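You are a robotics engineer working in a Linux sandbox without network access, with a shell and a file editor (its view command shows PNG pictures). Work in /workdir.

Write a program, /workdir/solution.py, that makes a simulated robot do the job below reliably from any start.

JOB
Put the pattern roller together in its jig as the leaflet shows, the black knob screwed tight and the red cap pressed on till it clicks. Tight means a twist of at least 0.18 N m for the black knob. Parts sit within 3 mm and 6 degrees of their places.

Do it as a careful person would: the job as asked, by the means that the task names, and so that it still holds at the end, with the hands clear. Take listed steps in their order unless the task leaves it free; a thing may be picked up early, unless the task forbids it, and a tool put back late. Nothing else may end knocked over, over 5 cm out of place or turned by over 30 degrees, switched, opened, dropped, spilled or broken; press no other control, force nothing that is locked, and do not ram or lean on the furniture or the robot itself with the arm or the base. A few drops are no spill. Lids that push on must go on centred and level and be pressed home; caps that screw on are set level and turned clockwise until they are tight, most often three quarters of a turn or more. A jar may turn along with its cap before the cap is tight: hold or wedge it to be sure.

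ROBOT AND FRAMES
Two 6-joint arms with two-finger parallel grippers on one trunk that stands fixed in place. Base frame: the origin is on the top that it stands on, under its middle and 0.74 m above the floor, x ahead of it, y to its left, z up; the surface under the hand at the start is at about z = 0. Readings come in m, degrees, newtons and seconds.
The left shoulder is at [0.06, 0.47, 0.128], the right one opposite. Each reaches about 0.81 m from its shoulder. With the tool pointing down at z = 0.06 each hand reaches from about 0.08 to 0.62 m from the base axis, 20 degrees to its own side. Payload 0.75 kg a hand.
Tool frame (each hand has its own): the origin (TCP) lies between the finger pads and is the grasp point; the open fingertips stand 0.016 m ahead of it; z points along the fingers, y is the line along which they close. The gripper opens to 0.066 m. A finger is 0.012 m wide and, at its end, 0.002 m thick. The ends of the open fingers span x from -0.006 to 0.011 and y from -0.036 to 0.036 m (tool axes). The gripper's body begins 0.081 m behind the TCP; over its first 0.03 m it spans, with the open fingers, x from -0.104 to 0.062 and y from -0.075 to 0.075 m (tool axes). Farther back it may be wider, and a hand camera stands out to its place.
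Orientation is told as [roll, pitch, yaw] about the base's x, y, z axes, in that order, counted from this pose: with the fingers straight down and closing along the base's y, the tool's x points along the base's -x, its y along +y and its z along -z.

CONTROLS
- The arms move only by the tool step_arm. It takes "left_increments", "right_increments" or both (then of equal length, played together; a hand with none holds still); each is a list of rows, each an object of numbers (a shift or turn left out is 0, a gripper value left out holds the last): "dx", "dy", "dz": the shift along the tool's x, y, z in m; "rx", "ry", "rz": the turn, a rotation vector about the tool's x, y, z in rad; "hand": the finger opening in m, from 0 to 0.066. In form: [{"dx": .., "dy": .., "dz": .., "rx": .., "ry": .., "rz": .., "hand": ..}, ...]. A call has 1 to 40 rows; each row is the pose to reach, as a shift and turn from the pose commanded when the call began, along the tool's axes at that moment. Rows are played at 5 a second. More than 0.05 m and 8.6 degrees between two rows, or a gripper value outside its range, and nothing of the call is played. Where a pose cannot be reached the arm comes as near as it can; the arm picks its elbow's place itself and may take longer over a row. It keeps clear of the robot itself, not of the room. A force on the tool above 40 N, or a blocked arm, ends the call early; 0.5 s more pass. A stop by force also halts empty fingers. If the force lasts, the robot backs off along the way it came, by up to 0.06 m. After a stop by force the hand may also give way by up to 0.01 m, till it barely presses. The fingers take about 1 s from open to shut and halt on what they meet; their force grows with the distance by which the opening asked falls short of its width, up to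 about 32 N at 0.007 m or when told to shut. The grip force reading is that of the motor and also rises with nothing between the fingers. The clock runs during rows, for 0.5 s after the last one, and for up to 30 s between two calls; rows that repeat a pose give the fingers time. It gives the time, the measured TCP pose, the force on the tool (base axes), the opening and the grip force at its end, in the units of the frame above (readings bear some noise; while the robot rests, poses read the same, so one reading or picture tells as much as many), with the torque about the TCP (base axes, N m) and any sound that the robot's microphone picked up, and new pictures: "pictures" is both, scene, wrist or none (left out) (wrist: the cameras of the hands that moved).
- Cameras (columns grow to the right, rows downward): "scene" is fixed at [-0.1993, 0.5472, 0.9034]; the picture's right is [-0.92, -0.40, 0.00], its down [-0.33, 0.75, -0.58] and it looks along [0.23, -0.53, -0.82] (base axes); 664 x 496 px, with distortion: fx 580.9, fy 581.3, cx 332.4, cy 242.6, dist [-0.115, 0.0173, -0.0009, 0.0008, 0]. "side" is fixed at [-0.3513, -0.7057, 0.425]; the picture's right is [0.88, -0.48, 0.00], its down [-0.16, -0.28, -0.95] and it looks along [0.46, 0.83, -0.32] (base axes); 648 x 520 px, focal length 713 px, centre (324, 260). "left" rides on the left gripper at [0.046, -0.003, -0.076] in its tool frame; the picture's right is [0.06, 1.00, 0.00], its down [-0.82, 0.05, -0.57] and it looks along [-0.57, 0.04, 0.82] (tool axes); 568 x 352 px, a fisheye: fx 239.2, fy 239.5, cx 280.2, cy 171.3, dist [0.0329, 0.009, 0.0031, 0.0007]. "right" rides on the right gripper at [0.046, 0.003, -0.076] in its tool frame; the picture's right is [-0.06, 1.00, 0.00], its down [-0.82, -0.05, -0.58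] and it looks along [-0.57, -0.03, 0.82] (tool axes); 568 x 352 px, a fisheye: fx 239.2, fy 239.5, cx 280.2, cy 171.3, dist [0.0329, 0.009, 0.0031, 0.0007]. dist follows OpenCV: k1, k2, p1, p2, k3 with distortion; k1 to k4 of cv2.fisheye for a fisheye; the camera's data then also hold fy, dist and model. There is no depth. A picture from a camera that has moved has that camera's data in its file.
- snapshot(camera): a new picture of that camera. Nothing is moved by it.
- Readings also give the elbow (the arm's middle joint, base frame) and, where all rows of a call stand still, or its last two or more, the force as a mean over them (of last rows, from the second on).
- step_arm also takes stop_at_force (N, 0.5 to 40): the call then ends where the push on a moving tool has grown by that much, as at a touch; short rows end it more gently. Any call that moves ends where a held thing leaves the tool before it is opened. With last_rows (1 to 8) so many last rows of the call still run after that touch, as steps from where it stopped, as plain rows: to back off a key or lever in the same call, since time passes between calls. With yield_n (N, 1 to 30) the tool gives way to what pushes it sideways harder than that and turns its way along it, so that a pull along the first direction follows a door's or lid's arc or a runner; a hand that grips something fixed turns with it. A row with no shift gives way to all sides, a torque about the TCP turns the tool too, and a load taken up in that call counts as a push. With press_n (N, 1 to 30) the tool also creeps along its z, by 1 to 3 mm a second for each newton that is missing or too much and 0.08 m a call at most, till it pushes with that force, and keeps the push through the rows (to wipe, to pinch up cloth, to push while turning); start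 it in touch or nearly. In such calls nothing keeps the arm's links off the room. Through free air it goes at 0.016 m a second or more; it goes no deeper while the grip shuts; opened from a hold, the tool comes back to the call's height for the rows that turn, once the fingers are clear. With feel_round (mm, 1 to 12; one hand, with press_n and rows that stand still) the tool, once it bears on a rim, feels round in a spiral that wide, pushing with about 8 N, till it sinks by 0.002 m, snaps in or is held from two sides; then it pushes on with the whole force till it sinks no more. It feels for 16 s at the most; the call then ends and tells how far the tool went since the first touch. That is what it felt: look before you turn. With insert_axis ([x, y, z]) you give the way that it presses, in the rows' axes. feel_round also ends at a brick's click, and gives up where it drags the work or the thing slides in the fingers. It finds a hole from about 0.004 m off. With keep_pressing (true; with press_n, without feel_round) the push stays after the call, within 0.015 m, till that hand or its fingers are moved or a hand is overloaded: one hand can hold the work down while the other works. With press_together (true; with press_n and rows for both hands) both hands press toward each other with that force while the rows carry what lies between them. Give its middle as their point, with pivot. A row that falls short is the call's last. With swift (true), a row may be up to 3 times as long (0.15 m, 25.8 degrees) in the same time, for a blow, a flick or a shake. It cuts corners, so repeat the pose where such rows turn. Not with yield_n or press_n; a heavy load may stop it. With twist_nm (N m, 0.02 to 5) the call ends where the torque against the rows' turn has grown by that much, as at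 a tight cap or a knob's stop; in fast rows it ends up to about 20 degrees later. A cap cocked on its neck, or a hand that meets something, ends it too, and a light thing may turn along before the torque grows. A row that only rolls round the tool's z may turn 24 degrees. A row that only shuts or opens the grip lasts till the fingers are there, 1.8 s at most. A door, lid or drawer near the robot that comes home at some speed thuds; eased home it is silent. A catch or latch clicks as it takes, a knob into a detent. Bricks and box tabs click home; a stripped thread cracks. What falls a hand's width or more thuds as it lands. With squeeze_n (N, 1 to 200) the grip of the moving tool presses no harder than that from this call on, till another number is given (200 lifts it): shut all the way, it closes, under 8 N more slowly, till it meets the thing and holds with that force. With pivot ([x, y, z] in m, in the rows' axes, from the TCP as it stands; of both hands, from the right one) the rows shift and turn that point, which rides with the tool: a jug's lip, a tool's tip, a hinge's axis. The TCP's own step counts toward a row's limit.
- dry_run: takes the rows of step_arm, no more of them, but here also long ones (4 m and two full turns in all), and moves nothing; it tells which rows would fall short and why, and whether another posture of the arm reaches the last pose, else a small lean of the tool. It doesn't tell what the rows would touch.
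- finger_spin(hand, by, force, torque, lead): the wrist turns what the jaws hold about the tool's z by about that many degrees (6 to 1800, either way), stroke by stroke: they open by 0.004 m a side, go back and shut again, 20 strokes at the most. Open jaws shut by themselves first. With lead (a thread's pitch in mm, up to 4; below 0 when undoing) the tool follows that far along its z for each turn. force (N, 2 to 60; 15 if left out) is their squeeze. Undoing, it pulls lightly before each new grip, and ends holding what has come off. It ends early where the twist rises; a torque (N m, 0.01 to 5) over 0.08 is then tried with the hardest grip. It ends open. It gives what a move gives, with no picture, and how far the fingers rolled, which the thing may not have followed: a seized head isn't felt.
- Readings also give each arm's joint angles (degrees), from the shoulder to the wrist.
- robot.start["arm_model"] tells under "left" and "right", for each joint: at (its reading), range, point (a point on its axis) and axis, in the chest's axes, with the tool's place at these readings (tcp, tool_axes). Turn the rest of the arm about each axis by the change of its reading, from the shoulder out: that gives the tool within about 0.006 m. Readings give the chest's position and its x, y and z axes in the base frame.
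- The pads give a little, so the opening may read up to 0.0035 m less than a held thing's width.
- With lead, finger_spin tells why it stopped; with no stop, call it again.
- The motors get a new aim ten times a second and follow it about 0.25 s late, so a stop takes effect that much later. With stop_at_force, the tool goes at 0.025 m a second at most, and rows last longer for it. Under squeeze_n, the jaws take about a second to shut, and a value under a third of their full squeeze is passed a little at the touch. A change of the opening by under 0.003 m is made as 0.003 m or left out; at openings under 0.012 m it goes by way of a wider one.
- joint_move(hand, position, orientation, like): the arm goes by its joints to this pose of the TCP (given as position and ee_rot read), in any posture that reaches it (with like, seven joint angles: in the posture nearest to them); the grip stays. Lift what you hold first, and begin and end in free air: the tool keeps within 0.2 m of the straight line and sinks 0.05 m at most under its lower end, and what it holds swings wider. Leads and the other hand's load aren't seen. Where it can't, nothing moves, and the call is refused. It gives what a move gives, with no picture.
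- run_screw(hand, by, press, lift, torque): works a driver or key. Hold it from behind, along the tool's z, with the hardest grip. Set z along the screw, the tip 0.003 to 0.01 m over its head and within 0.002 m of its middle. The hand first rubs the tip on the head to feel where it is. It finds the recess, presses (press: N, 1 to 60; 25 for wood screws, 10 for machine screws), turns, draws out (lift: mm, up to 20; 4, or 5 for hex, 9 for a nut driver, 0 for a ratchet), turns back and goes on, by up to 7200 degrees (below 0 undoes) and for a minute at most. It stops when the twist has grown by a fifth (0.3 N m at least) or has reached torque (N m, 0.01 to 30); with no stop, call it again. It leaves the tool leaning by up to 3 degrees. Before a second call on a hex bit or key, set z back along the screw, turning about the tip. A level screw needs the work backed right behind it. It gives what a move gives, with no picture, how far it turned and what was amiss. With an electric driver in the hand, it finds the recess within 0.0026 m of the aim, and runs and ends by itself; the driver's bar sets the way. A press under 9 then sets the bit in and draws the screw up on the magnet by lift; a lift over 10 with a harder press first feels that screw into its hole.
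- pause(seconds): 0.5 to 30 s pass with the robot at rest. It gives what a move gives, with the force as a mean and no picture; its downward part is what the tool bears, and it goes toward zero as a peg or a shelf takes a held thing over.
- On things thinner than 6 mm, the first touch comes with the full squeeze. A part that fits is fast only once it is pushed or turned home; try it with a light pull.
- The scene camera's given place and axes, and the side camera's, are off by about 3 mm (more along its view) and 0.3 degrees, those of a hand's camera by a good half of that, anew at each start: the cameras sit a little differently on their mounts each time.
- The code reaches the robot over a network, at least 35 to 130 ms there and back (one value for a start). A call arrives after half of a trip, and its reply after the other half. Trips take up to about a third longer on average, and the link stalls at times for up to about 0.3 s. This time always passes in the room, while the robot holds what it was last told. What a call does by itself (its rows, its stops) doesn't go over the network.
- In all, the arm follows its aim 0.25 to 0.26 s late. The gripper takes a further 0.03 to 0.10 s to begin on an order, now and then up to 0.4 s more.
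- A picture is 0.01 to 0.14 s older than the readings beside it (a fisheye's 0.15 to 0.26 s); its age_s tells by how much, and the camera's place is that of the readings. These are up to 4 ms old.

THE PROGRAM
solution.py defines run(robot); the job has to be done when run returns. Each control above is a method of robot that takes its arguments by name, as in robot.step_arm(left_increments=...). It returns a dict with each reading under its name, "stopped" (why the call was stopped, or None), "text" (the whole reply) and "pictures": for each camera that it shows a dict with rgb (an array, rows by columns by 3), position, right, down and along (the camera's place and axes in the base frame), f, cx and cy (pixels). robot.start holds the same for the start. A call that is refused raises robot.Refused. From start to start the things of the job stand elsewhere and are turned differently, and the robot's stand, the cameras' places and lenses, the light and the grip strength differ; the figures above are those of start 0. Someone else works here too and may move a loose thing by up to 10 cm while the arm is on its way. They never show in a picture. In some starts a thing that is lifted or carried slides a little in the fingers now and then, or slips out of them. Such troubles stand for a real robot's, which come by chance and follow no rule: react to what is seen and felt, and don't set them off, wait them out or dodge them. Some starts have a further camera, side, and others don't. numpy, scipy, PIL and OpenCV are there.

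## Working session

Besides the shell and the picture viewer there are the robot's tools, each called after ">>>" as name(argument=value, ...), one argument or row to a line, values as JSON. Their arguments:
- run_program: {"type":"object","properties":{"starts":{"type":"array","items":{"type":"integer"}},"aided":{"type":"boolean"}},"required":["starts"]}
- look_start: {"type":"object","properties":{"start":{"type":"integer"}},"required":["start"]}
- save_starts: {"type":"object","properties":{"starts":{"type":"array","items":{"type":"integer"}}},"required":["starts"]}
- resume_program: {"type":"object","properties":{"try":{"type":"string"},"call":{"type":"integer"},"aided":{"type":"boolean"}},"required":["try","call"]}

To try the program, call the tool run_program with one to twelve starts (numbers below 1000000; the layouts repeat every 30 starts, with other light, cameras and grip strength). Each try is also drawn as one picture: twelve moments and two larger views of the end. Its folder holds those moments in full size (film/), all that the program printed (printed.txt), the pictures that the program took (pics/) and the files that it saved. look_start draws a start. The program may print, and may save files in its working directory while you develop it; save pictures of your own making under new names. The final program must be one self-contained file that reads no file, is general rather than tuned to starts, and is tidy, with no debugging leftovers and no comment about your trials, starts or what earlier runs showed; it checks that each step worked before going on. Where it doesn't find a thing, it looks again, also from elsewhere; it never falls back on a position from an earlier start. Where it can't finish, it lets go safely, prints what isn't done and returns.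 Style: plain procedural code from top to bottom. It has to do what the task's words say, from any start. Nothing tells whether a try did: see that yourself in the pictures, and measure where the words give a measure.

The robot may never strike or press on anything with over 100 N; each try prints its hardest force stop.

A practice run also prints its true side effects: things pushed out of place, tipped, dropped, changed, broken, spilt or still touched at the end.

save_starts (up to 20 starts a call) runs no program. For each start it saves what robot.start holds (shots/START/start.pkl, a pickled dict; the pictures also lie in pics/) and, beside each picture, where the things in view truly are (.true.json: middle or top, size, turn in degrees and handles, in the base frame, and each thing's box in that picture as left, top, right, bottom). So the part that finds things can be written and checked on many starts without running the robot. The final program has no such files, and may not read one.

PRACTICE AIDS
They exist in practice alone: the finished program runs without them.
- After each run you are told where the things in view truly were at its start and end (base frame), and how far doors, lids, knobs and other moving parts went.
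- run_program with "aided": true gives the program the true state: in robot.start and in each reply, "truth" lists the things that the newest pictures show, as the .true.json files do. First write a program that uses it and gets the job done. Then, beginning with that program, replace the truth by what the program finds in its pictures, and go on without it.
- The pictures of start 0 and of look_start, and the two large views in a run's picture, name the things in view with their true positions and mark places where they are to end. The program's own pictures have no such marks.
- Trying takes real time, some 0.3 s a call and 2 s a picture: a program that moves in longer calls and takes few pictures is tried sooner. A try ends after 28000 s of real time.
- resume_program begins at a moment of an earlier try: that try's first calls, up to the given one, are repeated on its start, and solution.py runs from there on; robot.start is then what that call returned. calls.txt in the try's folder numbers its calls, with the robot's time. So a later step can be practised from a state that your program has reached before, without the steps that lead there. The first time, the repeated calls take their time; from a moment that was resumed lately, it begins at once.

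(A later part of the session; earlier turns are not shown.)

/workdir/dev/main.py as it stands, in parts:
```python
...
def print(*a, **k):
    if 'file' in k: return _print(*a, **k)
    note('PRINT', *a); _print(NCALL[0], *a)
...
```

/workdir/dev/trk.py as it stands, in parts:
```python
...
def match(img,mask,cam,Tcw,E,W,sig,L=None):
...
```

```bash
cd /workdir && cat src/80_work.py src/85_fasten.py src/90_run.py
```

```text
# ---------------------------------------------------------------- taking a part and putting it on its pin

def view_part(arm, step, route, gap):
    """Moves on toward the part and looks at it again."""
    if not track_part(arm, look_from(arm, *route, hand=gap), step.sort):
        step.misses.append(part_pose(arm)[:2, 3])
        raise Setback('it is not where it was seen')


def draw_out(arm, step):
    """Sets the shut fingers on a flat part that stands too near the arm's own base, and draws it out into the open."""
    def on_top(back, lift, pitch=24):
        stand = part_pose(arm)
        _, inward, swing = facing_base(arm, stand)
        tool = hand_at(arm, (0, 0, 0), pitch, swing)
        tool[:3, 3] = stand[:3, 3] + (*-back * inward, step.sort.height + lift) - carry(tool, CORNER)
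        return tool

    radius = step.sort.width / 2
    before, gap = radius + 11 * MM, min(OPEN, 2 * radius + 16 * MM)
    view_part(arm, step, [aloft(arm), aloft(arm, on_top(before, 0)), on_top(before, 0.04)], gap)
    view_part(arm, step, [on_top(before, 0.009)], gap)
    rest_part(arm, [TABLE, BOARD])
    for pitch, back in ((28, 0.35 * radius), (38, 0.35 * radius), (40, 0.55 * radius), (40, 0.75 * radius)):
        if in_reach(arm, [on_top(back - 1.5 * MM, lift, pitch) for lift in (5 * MM, -3 * MM)]):
            break
    move(arm, on_top(before - 4 * MM, 6 * MM, pitch), on_top(back, 4 * MM, pitch), stride=0.005, hand=0)
    settle(arm, on_top(back, 4 * MM, pitch), CORNER, 1.2 * MM)
    for lift in np.arange(1, -5, -1) * MM:
        move(arm, on_top(back, lift, pitch), stride=0.003, free=False)
        if miss_of(arm, on_top(back, lift, pitch), CORNER)[0][2] > 1.5 * MM:
            break
    back += max(0.02, 0.15 - facing_base(arm, part_pose(arm))[0])
    move(arm, on_top(back, lift, min(pitch, 30)), stride=0.005, free=False)
    move(arm, on_top(back, 0.015), stride=0.008, free=False)
    rise(arm)


def pick(arm, step, plan):
    """Closes in on a part, looking again on the way, grips it and lifts it clear of what it stood on."""
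    sort = step.sort
    over = sort.height - step.depth

    def grasp(lift=0.0):
        stand = part_pose(arm)
        turned = wrap(yaw_of(stand) - yaw_of(plan.stand)) / DEG if sort.period else 0.0
        return shift(z=lift) @ grasp_pose(arm, step, stand, plan.pitch, plan.swing + turned)

    view_part(arm, step, route_between(aloft(arm), aloft(arm, grasp())) + [grasp(over + 0.045)], plan.gap)
    view_part(arm, step, [grasp(over + 0.014)], plan.gap)
    rest_part(arm, [TABLE, BOARD, JIG_TOP] + [BATTENS] * (step.name == 'side plate'))
    move(arm, grasp(over + 0.004), stride=0.01)
    settle(arm, grasp(over + 0.004), HOLD[:3, 3], 1.2 * MM)
    move(arm, grasp(2 * MM), stride=0.01)
    move(arm, grasp(), stride=0.01)
    settle(arm, grasp(), HOLD[:3, 3], 0.9 * MM, 1.0)
    set_fingers(arm, 0, 7)
    if not -4.5 * MM < arm.gap - sort.width < 2 * MM:
        raise Setback('the fingers did not close on it')
    held = inv(tool_pose(arm)) @ upright(part_pose(arm))
    held[1, 3] = 0
    arm.load = SimpleNamespace(sort=sort, pose=held, gap=arm.gap, opening=plan.gap, yaw=plan.yaw, origin=part_pose(arm), setbacks=0,
                               doubt=spread(0.6, 0.6, 0.5, 0.7, 0.7, 1.5 if sort.period else 0.01))
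    if not see_load(arm, look_from(arm, shift(z=0.035) @ tool_pose(arm), stride=0.012)):
        raise Setback('it does not show between the fingers')


def aim(arm, step, z, offset=(0, 0, 0)):
    """The tool pose that holds the load upright over its pin, with its foot at this height."""
    where = shift(offset[0], step.y + offset[1], z, arm.load.yaw + offset[2])
    return jig_pose(arm) @ where @ inv(arm.load.pose)


def foot_height(arm):
    return (inv(jig_pose(arm)) @ tool_pose(arm) @ arm.load.pose)[2, 3]


def lower(arm, step, goal, stride, offset=(0, 0, 0)):
    """Lowers the load till its foot is at the goal or something bears it. Tells whether it got there."""
    height = asked = foot_height(arm)
    while height > goal + 0.6 * MM:
        drop = min(stride, height - goal + 1.5 * MM)
        asked -= drop
        move(arm, aim(arm, step, asked, offset), stride=0.005, free=False)
        before, height = height, foot_height(arm)
        if before - height < 0.3 * drop and height - asked > 5 * MM:
            break
    return height < goal + 2 * MM


def sight(arm, view, pushes=(0.2, 6)):
    """Measures the load and the jig in one view."""
    if not see_load(arm, view):
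        raise Setback('it does not show between the fingers')
    return track_jig(arm, view, pushes)


def bring(arm, step):
    """Carries the load over its pin, keeping away from the trunk."""
    if not sight(arm, look_from(arm, *route_between(aloft(arm), aim(arm, step, TRAVEL))), (1.5, 6)):
        find_jig(arm)
        sight(arm, look_from(arm, aim(arm, step, TRAVEL)))


def enter(arm, step):
    """Gets the load's hole over the tip of its pin. Where it bears on the tip, it is lifted and tried anew."""
    twist = 3 * DEG * (step.sort.period == 90 * DEG)
    stack = wrap(yaw_of(arm.placed[-1].pose), np.pi / 2) if step.name.endswith('ring') else 0.0
    for x, y, yaw in ((0, 0, 0), (0, 0, 0), (0, 1, 1), (0, -1, -1), (1, 0, 2), (-1, 0, -2), (0, 2, 0), (0, -2, 0)):
        offset = (x * MM, y * MM, stack + yaw * twist)
        sight(arm, look_from(arm, aim(arm, step, step.entry + 9 * MM, offset), stride=0.012), (0.5, 6))
        start = aim(arm, step, step.entry + 2.5 * MM, offset)
        move(arm, start, stride=0.005)
        settle(arm, start, arm.load.pose[:3, 3], 0.55 * MM)
        lower(arm, step, step.entry - 7 * MM, 3 * MM, offset)
        if foot_height(arm) < step.entry - (-0.5 if step.name == 'knob' else 5) * MM:
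            return
        move(arm, aim(arm, step, step.entry + 4 * MM, offset), stride=0.005, free=False)
    raise Setback('it does not go on its pin')


def push_down(arm, step):
    """Slides the load down its pin to its seat."""
    for offset in ((0, 0, 0), (0.7 * MM, 0, 0), (-0.7 * MM, 0, 0)):
        if lower(arm, step, step.seat, 8 * MM, offset):
            return
        sight(arm, look_from(arm, aim(arm, step, foot_height(arm) - 1 * MM), free=False))
        if foot_height(arm) < step.seat + 3.5 * MM:
            return
    raise Setback('it sticks above its seat')


def let_go(arm):
    """Opens the fingers a little and rises straight up."""
    opening, arm.load = arm.load.opening, None
    set_fingers(arm, opening, 4)
    return look_from(arm, shift(z=0.012) @ aloft(arm), stride=0.015)


def put_on(arm, step):
    """Takes the load to its pin and down to its seat. Gives the view from above when it has been let go."""
    bring(arm, step)
    enter(arm, step)
    if step.name == 'knob':
        roll(arm, 90 * DEG, 10 * DEG, twist_nm=0.15)
    else:
        push_down(arm, step)
    return let_go(arm)


def put_back(arm):
    """Takes the load back to where it stood, and lets go of it there."""
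    tool = arm.load.origin @ inv(arm.load.pose)
    move(arm, *route_between(aloft(arm), aloft(arm, tool)), shift(z=0.02) @ tool)
    settle(arm, shift(z=0.02) @ tool, arm.load.pose[:3, 3], 0.8 * MM)
    move(arm, shift(z=-1 * MM) @ tool, stride=0.005, free=False)
    let_go(arm)


def see_placed(arm, step, view):
    """The part's pose in the jig's frame if the view shows it on its seat, else None."""
    track_jig(arm, view, (1.5, 6))
    seen = inv(camera_pose(arm)) @ jig_pose(arm)
    doubt = spread(0.5, 0.5, 2.5, 0.7, 0.7, 4 if step.sort.period == 90 * DEG else 0.3)
    result = fit(view, step.sort.shape, seen @ shift(0, step.y, step.seat), doubt, screens_of(arm))
    where = inv(seen) @ result.pose
    leeway = 2.5 * MM + 2 * np.sqrt(range_doubt(step.sort, result.pose)[2, 2])
    return where if merit_of(view, step.sort, result) > 0.45 and abs(where[2, 3] - step.seat) < leeway else None


def over_pin(arm, step, height, pitch, point=HOLD[:3, 3]):
    """The tool pose that has a point of the tool at this height over the step's pin."""
    tool = hand_at(arm, (0, 0, 0), pitch)
    tool[:3, 3] = carry(jig_pose(arm), (0, step.y, height)) - carry(tool, point)
    return tool


def pitch_for_pin(arm, step):
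    for pitch in PITCHES:
        if joints_for(arm, [over_pin(arm, step, height, pitch) for height in (TRAVEL + 0.02, step.seat)]):
            return pitch
    raise Setback('its pin is out of reach')


def check_placed(arm, step, view=None):
    """The part's pose in the jig's frame if it is on its seat, else None. Looks from more than one side."""
    where = see_placed(arm, step, view) if view else None
    for x, y in ((0, 0), (0.03, 0.02), (-0.01, 0.04)):
        if where is None:
            spot = shift(x, y * arm.sign) @ over_pin(arm, step, TRAVEL + 0.015, pitch_for_pin(arm, step))
            where = see_placed(arm, step, look_from(arm, *route_between(aloft(arm), spot), hand=OPEN))
    return where
# ---------------------------------------------------------------- fastening the cap and the knob

def straddle(arm, step, height, pitch, point):
    """Lowers the open fingers round the part that sits on its pin."""
    opening = step.sort.width + 12 * MM
    above, down = (over_pin(arm, step, z, pitch, point) for z in (TRAVEL + 0.005, height))
    move(arm, *route_between(aloft(arm), above), hand=opening)
    move(arm, shift(z=3 * MM) @ down, down, stride=0.01)
    settle(arm, down, point, 0.7 * MM, 1.0)
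    return opening


def take_hold(arm, step):
    set_fingers(arm, 0, 1)
    if not -4.5 * MM < arm.gap - step.sort.width < 2.5 * MM:
        raise Setback('the fingers did not close on it')


def press_cap(arm, step):
    """Grips the cap on the axle and bears down on it, harder and harder, till it clicks."""
    pitch, height = pitch_for_pin(arm, step), step.seat + 6.5 * MM
    opening = straddle(arm, step, height, pitch, HOLD[:3, 3])
    take_hold(arm, step)
    for beyond in np.arange(4, 26, 3) * MM:
        clicked = any(sound in arm.heard for sound in ('snap', 'click'))
        move(arm, over_pin(arm, step, height - beyond, pitch), stride=0.002, free=False)
        if clicked:
            break
    move(arm, over_pin(arm, step, height, pitch), stride=0.005, free=False)
    set_fingers(arm, opening, 4)
    rise(arm)
    if not any(sound in arm.heard for sound in ('snap', 'click')):
        raise Setback('it did not click')


def tighten_knob(arm, step):
    """Turns the knob clockwise stroke by stroke, and at last in small steps, till the twist shows it tight."""
    opening = straddle(arm, step, step.seat + 2.5 * MM, 0, (0, 0, HOLD[2, 3]))
    first = arm.joints[5] - 20 * DEG
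    last = min(first + 160 * DEG, arm.limits[5, 1] - 15 * DEG)
    idle = roll(arm, 20 * DEG, 10 * DEG)[arm.side + '_torque'][2]
    idle, twists = [max(idle, 0.05)], []
    for _ in range(24):
        roll(arm, first - arm.joints[5], 23 * DEG, hand=opening)
        take_hold(arm, step)
        reply = roll(arm, last - arm.joints[5], 12 * DEG, twist_nm=0.15)
        twist = reply[arm.side + '_torque'][2] - np.median(idle)
        if not reply['stopped'] and twist < 0.1:
            idle.append(twist + np.median(idle))
            continue
        while arm.joints[5] < last + 8 * DEG and min(twists[-2:], default=0) < TIGHT:
            twists.append(roll(arm, 4 * DEG, 2 * DEG)[arm.side + '_torque'][2] - np.median(idle))
        if min(twists[-2:], default=0) >= TIGHT:
            break
    roll(arm, -1 * DEG, 1 * DEG)
    set_fingers(arm, opening, 4)
    rise(arm)
    move(arm, over_pin(arm, step, TRAVEL + 0.015, 0))
    if min(twists[-2:], default=0) < TIGHT:
        raise Setback('it does not get tight')


# ---------------------------------------------------------------- the job

def fetch(arms, step):
    """Finds the step's part and takes it up. Gives the arm that holds it."""
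    for _ in range(4):
        for arm, thing in sightings(arms, step):
            follow_part(arm, thing)
            distance = facing_base(arm, thing.pose)[0]
            plan = plan_grasp(arm, step, thing.pose) if distance > 0.12 else None
            if plan:
                pick(arm, step, plan)
                return arm
            if distance < 0.145 and step.sort.height < step.sort.width:
                draw_out(arm, step)
                break
        else:
            raise Setback('it is nowhere to be had')
    raise Setback('it cannot be drawn out')


def recover(arm):
    """Gets a hand into free air after a setback: with its load the first time, else empty."""
    if not holds(arm):
        arm.load = None
        set_fingers(arm, min(OPEN, arm.gap + 10 * MM), 4)
    rise(arm)
    if arm.load:
        arm.load.setbacks += 1
        if arm.load.setbacks > 1:
            put_back(arm)


def seat(arms, step):
    """One try at getting the step's part on its seat. Gives the arm that saw it there, and the part's pose."""
    arm = next((arm for arm in arms.values() if arm.load), None)
    if arm is None and step.carrier:
        take_over(step.carrier)
        where = check_placed(step.carrier, step)
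        if where is not None:
            return step.carrier, where
        step.carrier = None
    arm = step.carrier = arm or fetch(arms, step)
    arm.heard = ''
    where = check_placed(arm, step, put_on(arm, step))
    if where is None:
        raise Setback('it does not show on its seat')
    return arm, where


def do_step(arms, step):
    """Tries a step of the leaflet till it has worked. Tells whether it did."""
    for step.setbacks in range(10):
        try:
            for arm in arms.values():
                if step.setbacks and arm.busy:
                    recover(arm)
            arm, where = seat(arms, step)
            if step.name == 'red cap':
                press_cap(arm, step)
            if step.name == 'knob':
                tighten_knob(arm, step)
            arm.placed.append(SimpleNamespace(sort=step.sort, pose=shift(0, step.y, step.seat, yaw_of(where))))
            return True
        except Setback as setback:
            print(f'{step.name}: {setback}')
    return False


def clear_hands(arms):
    """Sets down whatever is still held, and takes both hands away from the work."""
    for arm in sorted(arms.values(), key=lambda arm: not arm.busy):
        for _ in range(3):
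            try:
                if arm.busy:
                    recover(arm)
                if arm.load:
                    put_back(arm)
                park(arm)
                break
            except Setback as setback:
                print(f'{arm.side} hand: {setback}')


def run(robot):
    arms = {side: ready_arm(robot, side) for side in ('left', 'right')}
    to_do = [SimpleNamespace(name=name, sort=KINDS[name], side=side, y=y * MM, entry=entry * MM, seat=seat * MM,
                             depth=depth * MM, misses=[], setbacks=0, carrier=None)
             for name, side, y, entry, seat, depth in LEAFLET]
    placed = []
    for arm, other in zip(arms.values(), reversed(arms.values())):
        arm.other, arm.placed, arm.to_do = other, placed, to_do
    while to_do and do_step(arms, to_do[0]):
        to_do.pop(0)
    clear_hands(arms)
    print('Not done: ' + ', '.join(step.name for step in to_do) if to_do else 'The roller is put together.')
```

```bash
cd /workdir && cat dev/hook.py dev/main.py dev/build.sh dev/resume.sh dev/tr.sh dev/sub.py; ls runs | tail -12; ls runs/023_start32
```

```text
# ---- development logging (not part of the final file)
import pickle, copy, time
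LOG = []; FITS = []
U = np.array([1000, 1000, 1000, 57.3, 57.3, 57.3])
np.set_printoptions(suppress=True, linewidth=220, precision=1)
TRACE = open('trace.txt', 'w')
NCALL = [0]; WALL = {}; NOW = [0]; T0 = time.time()
def note(*a):
    print(NCALL[0], *a, file=TRACE, flush=True)
class Spy:
    def __init__(s, robot): s._r = robot; s.start = robot.start; s.Refused = robot.Refused; LOG.append(('start', None, robot.start))
    def __getattr__(s, name):
        def f(**kw):
            t0 = time.time()
            try: r = getattr(s._r, name)(**kw)
            except s.Refused as e: note('REFUSED', name, e); raise
            NCALL[0] += 1; key = name + ('P' if r.get('pictures') else ''); w = WALL.setdefault(key, [0, 0]); w[0] += 1; w[1] += time.time() - t0; NOW[0] = r.get('time_s', NOW[0])
            LOG.append((name, kw, dict(r)))
            t = r['text']; extra = [l for l in t.split('\n') if l and not l.startswith(('time_s', 'left_', 'right_', 'chest', 'truth', 'pictures', 'The picture')) and 'joints allow' not in l]
            if name == 'dry_run': note('dry', t[:150])
            elif r.get('stopped') or (extra and not r.get('pictures')) or 'sound' in t or 'short' in t: note('TEXT', name, r.get('stopped'), extra)
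            return r
        return f
def checkpoint(arms, to_do):
    keep = {s: {k: copy.deepcopy(v) for k, v in vars(a).items() if k not in ('robot', 'other', 'arms', 'to_do', 'around')} for s, a in arms.items()}
    pickle.dump((keep, len(to_do), NCALL[0]), open('state_%d.pkl' % NCALL[0], 'wb')); note('CHECKPOINT t=%s wall=%.0f' % (NOW[0], time.time() - T0))
def dump():
    note('WALL', round(time.time() - T0), {k: (v[0], round(v[1])) for k, v in WALL.items()})
    pickle.dump(LOG, open('log.pkl', 'wb')); pickle.dump(FITS, open('fits.pkl', 'wb'))
def _wrap(name, after):
    old = globals()[name]
    def new(*a, **kw):
        r = old(*a, **kw); after(r, *a, **kw); return r
    globals()[name] = new
def _move(r, arm, *targets, **kw):
    o, a = miss_of(arm, targets[-1]); s = ''
    if arm.load and arm.jig is not None:
        w = step_of(upright(inv(jig_pose(arm))) @ tool_pose(arm) @ arm.load.pose @ shift(yaw=-arm.load.yaw)) * U
        if abs(w[0]) < 10: s = 'foot %s' % (step_of(inv(jig_pose(arm)) @ tool_pose(arm) @ arm.load.pose @ shift(yaw=-arm.load.yaw)) * U)
    note('mv', arm.side[0], 'F' if kw.get('free', True) else 'c', targets[-1][:3, 3] * 1000, 'miss', o * 1000, '%.1f' % (a / DEG), 'F', r[arm.side + '_contact_force'], s)
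_wrap('move', _move)
LAST = [None]
def _fit(r, view, shape, *a, **kw):
    name = next((k for k, s in KINDS.items() if s.shape is shape), 'fingers'); LAST[0] = r
    if r.count: FITS.append((NCALL[0], name, r.edges.pixels.astype(np.float32), (abs(r.miss) < 1) & (r.found > .25), r.share, r.pose))
_wrap('fit', _fit)
def _sh(): return '%.2f/%d' % (LAST[0].share, LAST[0].count)
_wrap('track_jig', lambda r, arm, *a, **k: note('jig', r, _sh(), step_of(jig_pose(arm)) * U))
_wrap('track_part', lambda r, arm, *a: note('part', r, _sh(), step_of(part_pose(arm)) * U))
_wrap('see_load', lambda r, arm, *a: note('load', r, ['%.2f/%d' % (f[4], f[3].sum()) for f in FITS[-2:]], step_of(inv(HOLD) @ arm.load.pose @ pose((0, 0, 0), np.diag([-1., 1, -1])))[:3] * 1000, 'up', arm.load.pose[:2, 2] / DEG, 'yaw %.1f' % (yaw_of(arm.load.pose) / DEG), 'gap', arm.gap))
_wrap('survey', lambda r, arm, *a: note('survey', [(next(k for k, s in KINDS.items() if s is t.sort), np.round(t.pose[:3, 3] * 1000).astype(int).tolist(), round(float(t.merit), 2)) for t in arm.around]))
_wrap('plan_grasp', lambda r, *a: note('plan', r and {k: round(float(v), 3) for k, v in vars(r).items() if k != 'stand'}))
_wrap('see_placed', lambda r, arm, step, *a: note('PLACED', step.name, r is not None, _sh(), step_of(inv(inv(camera_pose(arm)) @ jig_pose(arm)) @ LAST[0].pose) * U))
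def make_steps():
    return [SimpleNamespace(name=name, sort=KINDS[name], side=side, y=y * MM, entry=entry * MM, seat=seat * MM, depth=depth * MM, misses=[], setbacks=0, carrier=None)
            for name, side, y, entry, seat, depth in LEAFLET]
def restore(robot, blob):
    import base64, zlib
    keep, left, n = pickle.loads(zlib.decompress(base64.b64decode(blob))); NCALL[0] = n; LOG.extend([('skip', None, {})] * (n - 1) + [LOG[0]])
    arms = {s: SimpleNamespace(**k) for s, k in keep.items()}; steps = make_steps(); to_do = steps[len(steps) - left:]
    placed = [SimpleNamespace(sort=s.sort, pose=p) for s, p in zip(steps, keep['left']['placed'])]
    for side, other in (('left', 'right'), ('right', 'left')):
        a = arms[side]; a.robot, a.other, a.placed, a.to_do, a.around = robot, arms[other], placed, to_do, []
        if a.load: a.load.sort = to_do[0].sort
        a.heard = ''; a.busy = getattr(a, 'busy', side == 'right')
    return arms, to_do
# dev main: the real run with logging, checkpoints and resuming
STATE = None
_run, _do_step, _print = run, do_step, print
def print(*a, **k):
    if 'file' in k: return _print(*a, **k)
    note('PRINT', *a); _print(NCALL[0], *a)
def do_step(arms, step):
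    note('STEP', step.name); ok = _do_step(arms, step)
    if ok: checkpoint(arms, arms['left'].to_do[1:])
    return ok
_wrap('roll', lambda r, arm, a, *x, **k: a > 0 and note('roll %.0f' % (a / DEG), bool(r['stopped']), r[arm.side + '_torque'][2], arm.gap, tool_pose(arm)[:3, 3] * 1000))
def run(robot):
    robot = Spy(robot)
    try:
        if not STATE: return _run(robot)
        arms, to_do = restore(robot, STATE)
        while to_do and do_step(arms, to_do[0]): to_do.pop(0)
        clear_hands(arms); print('left', [s.name for s in to_do])
    finally:
        dump()
#!/bin/sh
# build.sh testfile -> solution.py
cd /workdir; cat src/[0-9]*.py dev/hook.py "$1" > solution.py; python -c "import ast;ast.parse(open('solution.py').read())"
#!/bin/sh
# resume.sh testfile RUN call -> solution.py with the checkpoint embedded as STATE
cd /workdir; sh dev/build.sh "$1"
python - "$2" "$3" <<'P' >> solution.py
import sys,glob,pickle,base64,zlib
keep,left,n=pickle.load(open(glob.glob('/workdir/runs/%s*/state_%s.pkl'%tuple(sys.argv[1:3]))[0],'rb'))
for k in keep.values():
    k['placed']=[p.pose for p in k['placed']]
    if k['load']: k['load'].sort=None
print('STATE = %r'%base64.b64encode(zlib.compress(pickle.dumps((keep,left,n)))))
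P
#!/bin/sh
# tr.sh run [from] [to] [exclude-regex]
sed 's/  */ /g; s/\[ /[/g; s/ \]/]/g' /workdir/runs/$1*/trace.txt | awk -v a=${2:-0} -v b=${3:-99999} '$1>=a && $1<=b' | grep -Ev "${4:-^zzz}" | cut -c1-220
def sub(f,a,b):
    f='/workdir/'+f; s=open(f).read(); assert s.count(a)==1,(f,a,s.count(a)); open(f,'w').write(s.replace(a,b))
def between(f,a,b,new):
    f='/workdir/'+f; s=open(f).read(); i=s.index(a); j=s.index(b,i) if b else len(s); open(f,'w').write(s[:i]+new+s[j:])
017_start0
018_start0
019_start0
020_start0
021_start0
022_start0
023_start31
023_start32
023_start33
023_start34
023_start35
023_start38
calls.txt
film
film.png
fits.pkl
log.pkl
pics
printed.txt
solution.py
state_105.pkl
state_128.pkl
state_152.pkl
state_174.pkl
state_208.pkl
state_240.pkl
state_289.pkl
state_311.pkl
state_345.pkl
state_37.pkl
state_430.pkl
state_79.pkl
trace.txt
```

```bash
cd /workdir && sh dev/tr.sh 023_start32 0 75 | cut -c1-220
```

```text
2 STEP collar
3 mv r F [200. -320. 220.] miss [-1.2 1.5 0.1] 0.1 F [1.8, 3.4, 2.4] 
4 mv l F [140. 140. 230.] miss [2.1 -0.3 -1.4] 0.3 F [0.1, -0.3, 2.0] 
5 mv l F [135.5 81.1 190.] miss [-1. 1.4 -1.6] 0.5 F [-2.0, 7.6, -2.5] 
5 jig True 0.93/321 [116.7 27.1 -0.1 -0. -0. -1.1]
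6 mv l F [115.5 81.1 200.] miss [-0.4 -0.6 -1.9] 0.7 F [1.4, -7.1, 2.1] 
6 jig True 0.93/327 [116.8 26.6 -0. -0. 0. -0.5]
7 mv l F [115.5 71.1 165.] miss [-1.7 -0.4 0.8] 0.5 F [-0.7, 5.6, -1.8] 
7 jig True 0.95/359 [116.2 27.3 -0. -0. 0. -0.5]
8 mv l F [110. 260. 180.] miss [0.2 -1. 1.] 0.5 F [0.6, -4.1, 1.4] 
8 survey [('collar', [123, 354, 12], 0.89), ('red ring', [47, 209, 8], 0.89), ('orange ring', [49, 295, 9], 0.86), ('blue ring', [143, 208, 7], 0.82), ('collar', [72, 356, 7], 0.82), ('teal ring', [144, 294, 6], 0.76)]
9 dry every row is in reach
9 plan {'pitch': 10.0, 'swing': 21.103, 'gap': 0.035, 'yaw': -0.097}
10 mv l F [125. 348.4 81.3] miss [0.2 -0.3 -0.8] 0.4 F [1.1, -0.9, 3.1] 
10 part True 0.91/98 [122.8 356.7 10.3 0.1 0. 0.]
11 mv l F [125.1 350.6 48.1] miss [-0.7 -0.9 0.8] 0.2 F [-0.2, -1.9, 2.3] 
11 part True 0.86/93 [122.9 357.1 10.6 0.1 0.1 0.]
12 mv l F [124.8 351.6 35.9] miss [0.4 0.5 0.5] 0.3 F [-1.6, -1.5, 2.5] 
13 mv l F [124.8 351.6 28.2] miss [0.4 1.2 -0.8] 0.6 F [1.9, -2.2, 0.7] 
14 mv l F [124.8 351.6 26.2] miss [0.6 -0.5 0.8] 0.2 F [1.1, -1.1, 1.5] 
15 mv l F [124.8 351.6 26.2] miss [0.1 -0.4 -0.] 0.1 F [3.5, -1.4, 0.5] 
17 mv l F [124.5 352.2 61.4] miss [0.2 -0.3 1.5] 0.3 F [0.1, -0.2, -3.8] foot [3.9 327.8 45. -0.1 -0.2 6.4]
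17 load True ['0.75/59', '0.74/59'] [-0.5 0.2 3.3] up [10.6 0.] yaw 110.7 gap 0.0229
18 mv l F [116.8 80. 163.1] miss [0.8 1.5 -3.] 0.4 F [-1.1, 8.3, -2.1] foot [0.7 58.7 142. 0.4 0.2 0.]
18 load True ['0.71/55', '0.73/56'] [-0.6 0.2 3.3] up [10.7 -0.1] yaw 110.6 gap 0.0229
18 jig True 0.99/178 [114.3 29.2 -0.3 -0. -0. -0.7]
19 mv l F [116.5 79.7 146.1] miss [0.3 0. -0.7] 0.1 F [0.4, -1.8, 2.0] foot [0.3 57. 127.3 0. 0.1 -0.1]
19 load True ['0.82/63', '0.82/63'] [-0.5 0.1 3.3] up [10.6 -0.] yaw 110.7 gap 0.0229
19 jig True 0.94/172 [114.4 29. -0.3 -0. -0. -0.8]
20 mv l F [116.7 79.5 139.6] miss [-0.8 -0.6 -1.6] 0.2 F [-0.1, -1.6, 2.0] foot [-0.8 56.5 119.9 0.2 -0. 0.1]
21 mv l F [116.7 79.5 139.6] miss [-0.3 -0.5 -1.8] 0.2 F [0.4, -4.2, 0.5] foot [-0.2 56.6 119.7 0.1 -0.1 -0.1]
22 mv l F [116.7 79.5 139.6] miss [0.5 -0.4 -0.8] 0.2 F [-1.0, 3.5, -3.9] foot [0.5 56.7 120.7 0.2 0.1 -0.]
23 mv l c [116.7 79.5 135.8] miss [-0.4 0.1 -0.1] 0.2 F [1.6, -5.9, 1.3] foot [-0.4 57.2 117.6 0.2 0. -0.1]
24 mv l c [116.7 79.5 132.8] miss [-0.1 -0.6 2.6] 0.1 F [0.8, -3.3, 1.4] foot [-0.1 56.4 117.2 -0.1 -0.1 -0.]
25 mv l c [116.7 79.5 129.8] miss [0.5 0.3 0.4] 0.4 F [0.5, -1.2, 2.6] foot [0.5 57.4 112.1 0.4 0. 0.1]
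26 mv l c [116.7 79.5 122.2] miss [0.5 -0.3 -0.6] 0.2 F [0.6, 0.6, 1.8] foot [0.5 56.8 103.6 0.2 0. 0.]
27 mv l c [116.7 79.5 114.2] miss [0.2 0. -0.5] 0.2 F [0.6, -0.9, 1.6] foot [0.2 57. 95.6 0.1 -0. 0.1]
28 mv l c [116.7 79.5 106.2] miss [-0.3 -0.2 0.2] 0.3 F [0.3, 0.4, 1.9] foot [-0.2 56.8 88.3 0.1 -0.2 -0.1]
29 mv l c [116.7 79.5 98.2] miss [-0.2 0.1 -0.4] 0.4 F [-0.9, -1.1, 2.6] foot [-0.2 57.2 79.8 0.3 0.1 -0.3]
30 mv l c [116.7 79.5 90.2] miss [0.6 0.4 0.] 0.3 F [0.1, -2.0, 2.3] foot [0.6 57.5 72.1 0.3 -0.1 -0.1]
31 mv l c [116.7 79.5 82.2] miss [0.7 -0.2 -0.2] 0.3 F [-0.2, -0.1, 2.6] foot [0.7 56.9 63.9 0.3 -0.1 -0.]
32 mv l c [116.7 79.5 74.2] miss [0.7 -0.3 -0.7] 0.3 F [0.3, -0.2, 1.9] foot [0.7 56.8 55.4 0.3 -0. -0.]
33 mv l c [116.7 79.5 66.2] miss [0.5 -0.1 0.4] 0.3 F [0.4, -0.9, 2.6] foot [0.5 57. 48.5 0.3 -0. -0.]
34 mv l c [116.7 79.5 58.2] miss [0.8 -0.4 -0.6] 0.4 F [-0.4, -0.4, 2.2] foot [0.8 56.7 39.5 0.4 -0.1 0.]
35 mv l c [116.7 79.5 50.2] miss [0.6 -0.2 -0.7] 0.3 F [0.4, -0.8, 1.8] foot [0.6 56.9 31.5 0.3 -0. 0.1]
37 mv l F [117.6 78.8 172.] miss [-0.3 -0.8 -3.6] 0.8 F [-0.3, 0.4, -3.7] 
37 jig True 0.95/311 [114.4 29. -0.3 -0. -0. -0.9]
37 PLACED collar True 0.95/81 [-0.4 57.4 37.9 0.3 -0.2 0.]
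37 CHECKPOINT t=81.6 wall=100
37 STEP core
38 mv l F [200. 320. 220.] miss [-1.2 0.8 3.3] 1.2 F [1.6, -3.1, 2.5] 
39 mv r F [140. -80. 230.] miss [2.2 -1.5 -2.6] 0.4 F [-0.9, -6.3, -3.4] 
40 mv r F [147. -22.8 190.] miss [0.4 -0.1 -2.8] 0.5 F [-1.3, -8.0, -2.6] 
40 jig True 0.92/326 [126.8 26.1 -0. 0. 0. -2.3]
41 mv r F [127. -22.8 200.] miss [0.1 0.9 -4.2] 0.6 F [1.6, 8.4, 2.2] 
41 jig True 0.93/307 [127.6 27.1 0.1 -0. 0. -1.3]
42 mv r F [127. -12.8 165.] miss [2.4 0.7 3.1] 0.6 F [-1.8, -6.5, -1.6] 
42 jig True 0.98/353 [127.5 27.3 0.1 -0. -0. -1.3]
43 mv r F [110. -180. 180.] miss [-0.7 -0.9 0.5] 0.6 F [1.0, 5.4, 1.3] 
43 survey [('grip', [116, -274, 8], 0.98), ('ink roller', [128, -209, 6], 0.92), ('red cap', [75, -159, 10], 0.91), ('knob', [61, -238, 9], 0.89), ('core', [139, -144, 8], 0.78)]
44 dry every row is in reach
44 plan {'pitch': -17.0, 'swing': -11.321, 'gap': 0.03, 'yaw': 1.571}
45 mv r F [139.1 -145. 126.3] miss [1. -0.5 1.5] 0.5 F [-1.1, 0.6, 2.3] 
45 part True 0.88/105 [139.6 -144.1 7.4 -0. -0.2 79.3]
46 mv r F [139.4 -145.2 95.] miss [-0.2 0.6 1.3] 0.1 F [0.9, 0.8, 2.9] 
46 part True 0.88/98 [139.7 -144.7 8.7 0. -0.2 79.4]
47 mv r F [139.5 -145.9 85.6] miss [0.2 0.7 -1.5] 0.3 F [0.7, 0.7, 3.1] 
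48 mv r F [139.5 -145.9 62.6] miss [-0.8 0.4 1.1] 0.0 F [-0.9, 0.5, 2.2] 
49 mv r F [139.5 -145.9 60.6] miss [-0.5 0.7 -0.4] 0.2 F [-0.5, 0.9, 2.3] 
50 mv r F [139.5 -145.9 60.6] miss [-0.8 -2.1 -1.5] 0.6 F [1.5, 3.7, -0.9] 
51 mv r F [139.5 -145.9 60.6] miss [0.6 0.8 0.5] 0.3 F [0.2, 1.3, -2.5] 
52 mv r F [139.5 -145.9 60.6] miss [0.8 0.9 0.8] 0.3 F [1.4, 1.5, -2.8] 
53 mv r F [139.5 -145.9 60.6] miss [-0.7 -2.2 -1.2] 0.4 F [0.0, 1.3, 2.8] 
54 mv r F [139.5 -145.9 60.6] miss [1. -0.2 0.3] 0.2 F [0.3, -4.8, -0.6] 
56 mv r F [139.1 -144.8 96.4] miss [-0.8 -0.5 -0.4] 0.2 F [0.5, -0.2, -4.2] 
56 load True ['0.99/73', '0.97/71'] [11.1 -0.7 34.7] up [-17. 1.2] yaw 179.3 gap 0.0169
57 mv r F [129.3 83.4 197.8] miss [-2.6 0.7 -4.9] 0.6 F [-1.9, -10.1, -4.0] foot [-2.7 57.2 140.1 -0.5 0.1 0.2]
57 load True ['0.96/70', '0.96/70'] [11.1 -0.8 34.7] up [-16.9 1.2] yaw 179.5 gap 0.0169
57 jig True 0.95/104 [127.5 25.6 0.1 -0. -0. -0.9]
58 mv r F [128.7 81.9 180.8] miss [0.7 1. -8.] 0.8 F [1.3, 11.5, 1.3] foot [0.5 57.4 120. -0.7 0.1 0.3]
58 load True ['0.95/70', '0.96/71'] [11.1 -0.7 34.6] up [-16.9 1.2] yaw 179.3 gap 0.0169
58 jig True 0.97/92 [127.8 25.8 0. -0. -0. -0.9]
59 mv r F [129.1 82.1 174.3] miss [1.1 -0.1 -2.9] 0.4 F [1.0, 8.4, 0.0] foot [1.2 56.7 118.5 -0.3 -0.1 0.2]
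60 mv r F [129.1 82.1 174.3] miss [0.9 0.3 -0.9] 0.2 F [0.3, 0.0, -3.1] foot [1. 57.3 120.6 -0.1 -0.2 0.1]
61 mv r F [129.1 82.1 174.3] miss [-0.4 -2.1 0.5] 0.3 F [0.2, -3.7, -2.5] foot [-0.5 54.7 122. -0.3 0.1 0.]
62 mv r F [129.1 82.1 174.3] miss [0.2 0.8 1.6] 0.5 F [0.1, -6.5, -1.8] foot [0.3 58.3 123.1 0.5 -0. -0.1]
63 mv r F [129.1 82.1 174.3] miss [0.1 -0.5 0.5] 0.2 F [-0.8, -8.5, -2.2] foot [0.2 56.6 122. 0.1 -0.1 -0.1]
64 mv r c [129.1 82.1 171.8] miss [-0.4 -1.2 -1.5] 0.5 F [-0.9, -6.3, -0.5] foot [-0.5 55.4 117.5 -0.5 0.1 0.1]
65 mv r c [129.1 82.1 168.8] miss [-0.5 0.4 0.5] 0.3 F [1.8, 9.8, 2.0] foot [-0.5 57.5 116.5 0.1 0. 0.2]
66 mv r c [129.1 82.1 165.8] miss [-0.3 0.5 2.8] 0.5 F [2.5, 9.3, 3.1] foot [-0.3 57.9 115.9 0.4 -0. 0.2]
67 mv r c [129.1 82.1 162.8] miss [0. 1.1 2.] 0.5 F [0.7, 1.1, 2.3] foot [0. 58.6 112.1 0.5 -0. 0.1]
68 mv r c [129.1 82.1 156.9] miss [0.1 1.1 1.9] 0.3 F [0.3, 2.0, 1.9] foot [0. 58.4 106. 0.3 -0. 0.1]
69 mv r c [129.1 82.1 148.9] miss [-0.1 1. 1.] 0.1 F [0.7, 2.2, 1.9] foot [-0.2 58.2 97.1 0.1 0. 0.]
70 mv r c [129.1 82. 140.9] miss [-0.1 1.2 -0.4] 0.3 F [1.6, 4.3, 2.5] foot [-0. 58.4 87.7 0.2 -0.1 0.2]
71 mv r c [129.1 82. 132.9] miss [0.3 1.3 1.2] 0.3 F [0.0, 3.1, 2.8] foot [0.4 58.5 81.3 0.2 -0.1 0.1]
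72 mv r c [129.1 82. 124.9] miss [0.2 1.3 0.9] 0.1 F [0.6, 2.1, 2.2] foot [0.3 58.3 73. 0. -0. 0.1]
73 mv r c [129.1 82. 116.9] miss [-0.2 1. 1.8] 0.4 F [1.1, 3.6, 1.3] foot [-0.3 58.3 65.9 0.4 0. -0.1]
74 mv r c [129.1 82. 108.9] miss [0.1 1.1 3.6] 0.6 F [0.9, 1.2, 2.3] foot [0.1 58.6 59.7 0.5 -0.1 0.2]
75 mv r c [129.1 82. 100.9] miss [0.1 0.8 3.] 0.8 F [0.2, 1.4, 2.9] foot [0.2 58.5 51.1 0.8 -0.1 -0.]
```

```bash
cd /workdir && for s in 32 34 35 38; do echo == $s; grep roll runs/023_start$s/trace.txt | sed 's/  */ /g' | tail -14 | cut -c1-80; done; python - <<'E'
import re,glob,numpy as np
for side in 'lr':
    F=[]
    for s in (32,34,35,38):
        for l in open(f'/workdir/runs/023_start{s}/trace.txt'):
            m=re.match(r'(\d+) mv (\w) (\w) \[(.*?)\] miss \[(.*?)\] \S+ F \[(.*?)\]',l)
            if m and m[2]==side and m[3]=='F':
                F.append([s,int(m[1])]+[float(x) for x in m[4].split()]+[float(x) for x in m[6].split(',')])
    F=np.array(F); print(side,len(F),np.percentile(F[:,-1],[0,1,50,95,99,100])); print(F[F[:,-1]>5.5])
E
```

```text
== 32
407 roll 159 False 0.07 0.0306 [129.7 -28.7 132. ]
410 roll 160 False 0.1 0.0302 [128.2 -27.3 132.4]
413 roll 160 False 0.12 0.0297 [129.2 -28. 132.1]
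416 roll 159 True -0.25 0.0308 [128.9 -27.1 132. ]
417 roll 4 False 0.32 0.0308 [128.5 -27.1 132. ]
418 roll 4 False 0.32 0.0308 [128.4 -27.1 132. ]
419 roll 4 False 0.42 0.0308 [128.4 -27.1 132. ]
420 roll 4 False 0.32 0.0308 [128.7 -26.5 131.9]
421 roll 4 False 0.27 0.0308 [128.7 -26.9 131.9]
422 roll 4 False 0.21 0.0304 [128.8 -26.8 131.9]
423 roll 4 False -0.01 0.0299 [128.9 -26.8 131.9]
424 roll 4 False 0.35 0.0295 [129.3 -26.7 132. ]
425 roll 4 False 0.46 0.0293 [129.3 -26.9 132. ]
432 PRINT The roller is put together.
== 34
397 roll 159 False 0.1 0.0304 [143.8 -32.9 136.4]
400 roll 159 False 0.09 0.0306 [143.7 -32.8 136.6]
403 roll 160 False 0.13 0.0295 [143.8 -32.8 136.8]
406 roll 159 False 0.13 0.0309 [143.5 -32.5 137.5]
409 roll 159 False 0.07 0.0295 [143.7 -32.3 137.5]
412 roll 159 False 0.09 0.0306 [143.1 -32.7 137.7]
415 roll 159 False 0.1 0.0301 [143.1 -32.5 137.9]
418 roll 159 False 0.18 0.0295 [143.9 -32.5 137.9]
421 roll 159 False 0.1 0.0307 [143.6 -32.7 137.9]
424 roll 159 False 0.09 0.0295 [143.5 -32.6 138.1]
427 roll 159 False 0.16 0.0306 [143.9 -32.9 138.4]
430 roll 159 True -0.3 0.0304 [143.9 -32.2 138.5]
431 roll 4 False 0.36 0.0304 [143.7 -32.4 138.7]
438 PRINT The roller is put together.
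== 35
377 roll 159 False 0.08 0.0307 [140. -28.4 129.5]
380 roll 160 False 0.05 0.0294 [140.1 -28.8 129.3]
383 roll 159 False 0.11 0.0304 [138.7 -27.4 128.2]
386 roll 159 False 0.08 0.0301 [139.5 -28.9 128.3]
389 roll 159 False 0.05 0.0298 [139.5 -28.8 129.2]
392 roll 159 False 0.11 0.0307 [139.5 -28.9 128.2]
395 roll 159 False 0.08 0.0294 [139.8 -29.2 128.5]
398 roll 160 False 0.11 0.0307 [140. -29.3 128.5]
401 roll 159 False 0.11 0.0299 [140.1 -29.2 128.5]
404 roll 159 True -0.23 0.0296 [140.2 -30.7 127.8]
405 roll 4 False 0.32 0.0294 [139.7 -30.6 127.9]
406 roll 4 False 0.37 0.0294 [139.7 -30.4 128. ]
407 roll 4 False 0.35 0.0294 [139.6 -30.3 127.9]
414 PRINT The roller is put together.
== 38
389 roll 159 False 0.11 0.0297 [125. -29.3 133.6]
392 roll 159 False 0.08 0.0308 [125.6 -29.9 133.5]
395 roll 159 False 0.08 0.0304 [125.1 -29.1 133.8]
398 roll 159 False 0.09 0.0301 [125.3 -29.8 134. ]
401 roll 159 False 0.11 0.0311 [124.8 -29.4 133.8]
404 roll 159 False 0.07 0.0297 [125.9 -30.2 133.6]
407 roll 159 True -0.2 0.0304 [125.5 -30.5 133.9]
408 roll 4 False 0.18 0.0301 [125.2 -30.3 134.4]
409 roll 4 False 0.2 0.0297 [125.1 -30.2 134.2]
410 roll 4 False 0.28 0.0297 [125.1 -29.8 134.3]
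411 roll 4 False 0.29 0.0297 [125.1 -29.8 134. ]
412 roll 4 False 0.33 0.0297 [124.8 -29.9 134. ]
413 roll 4 False 0.37 0.0297 [124.9 -29.7 134. ]
420 PRINT The roller is put together.
l 382 [-4.6   -4.4    1.3    2.8    3.219  3.5  ]
[]
r 483 [-5.5  -4.7   0.9   2.99  3.4   4.  ]
[]
```

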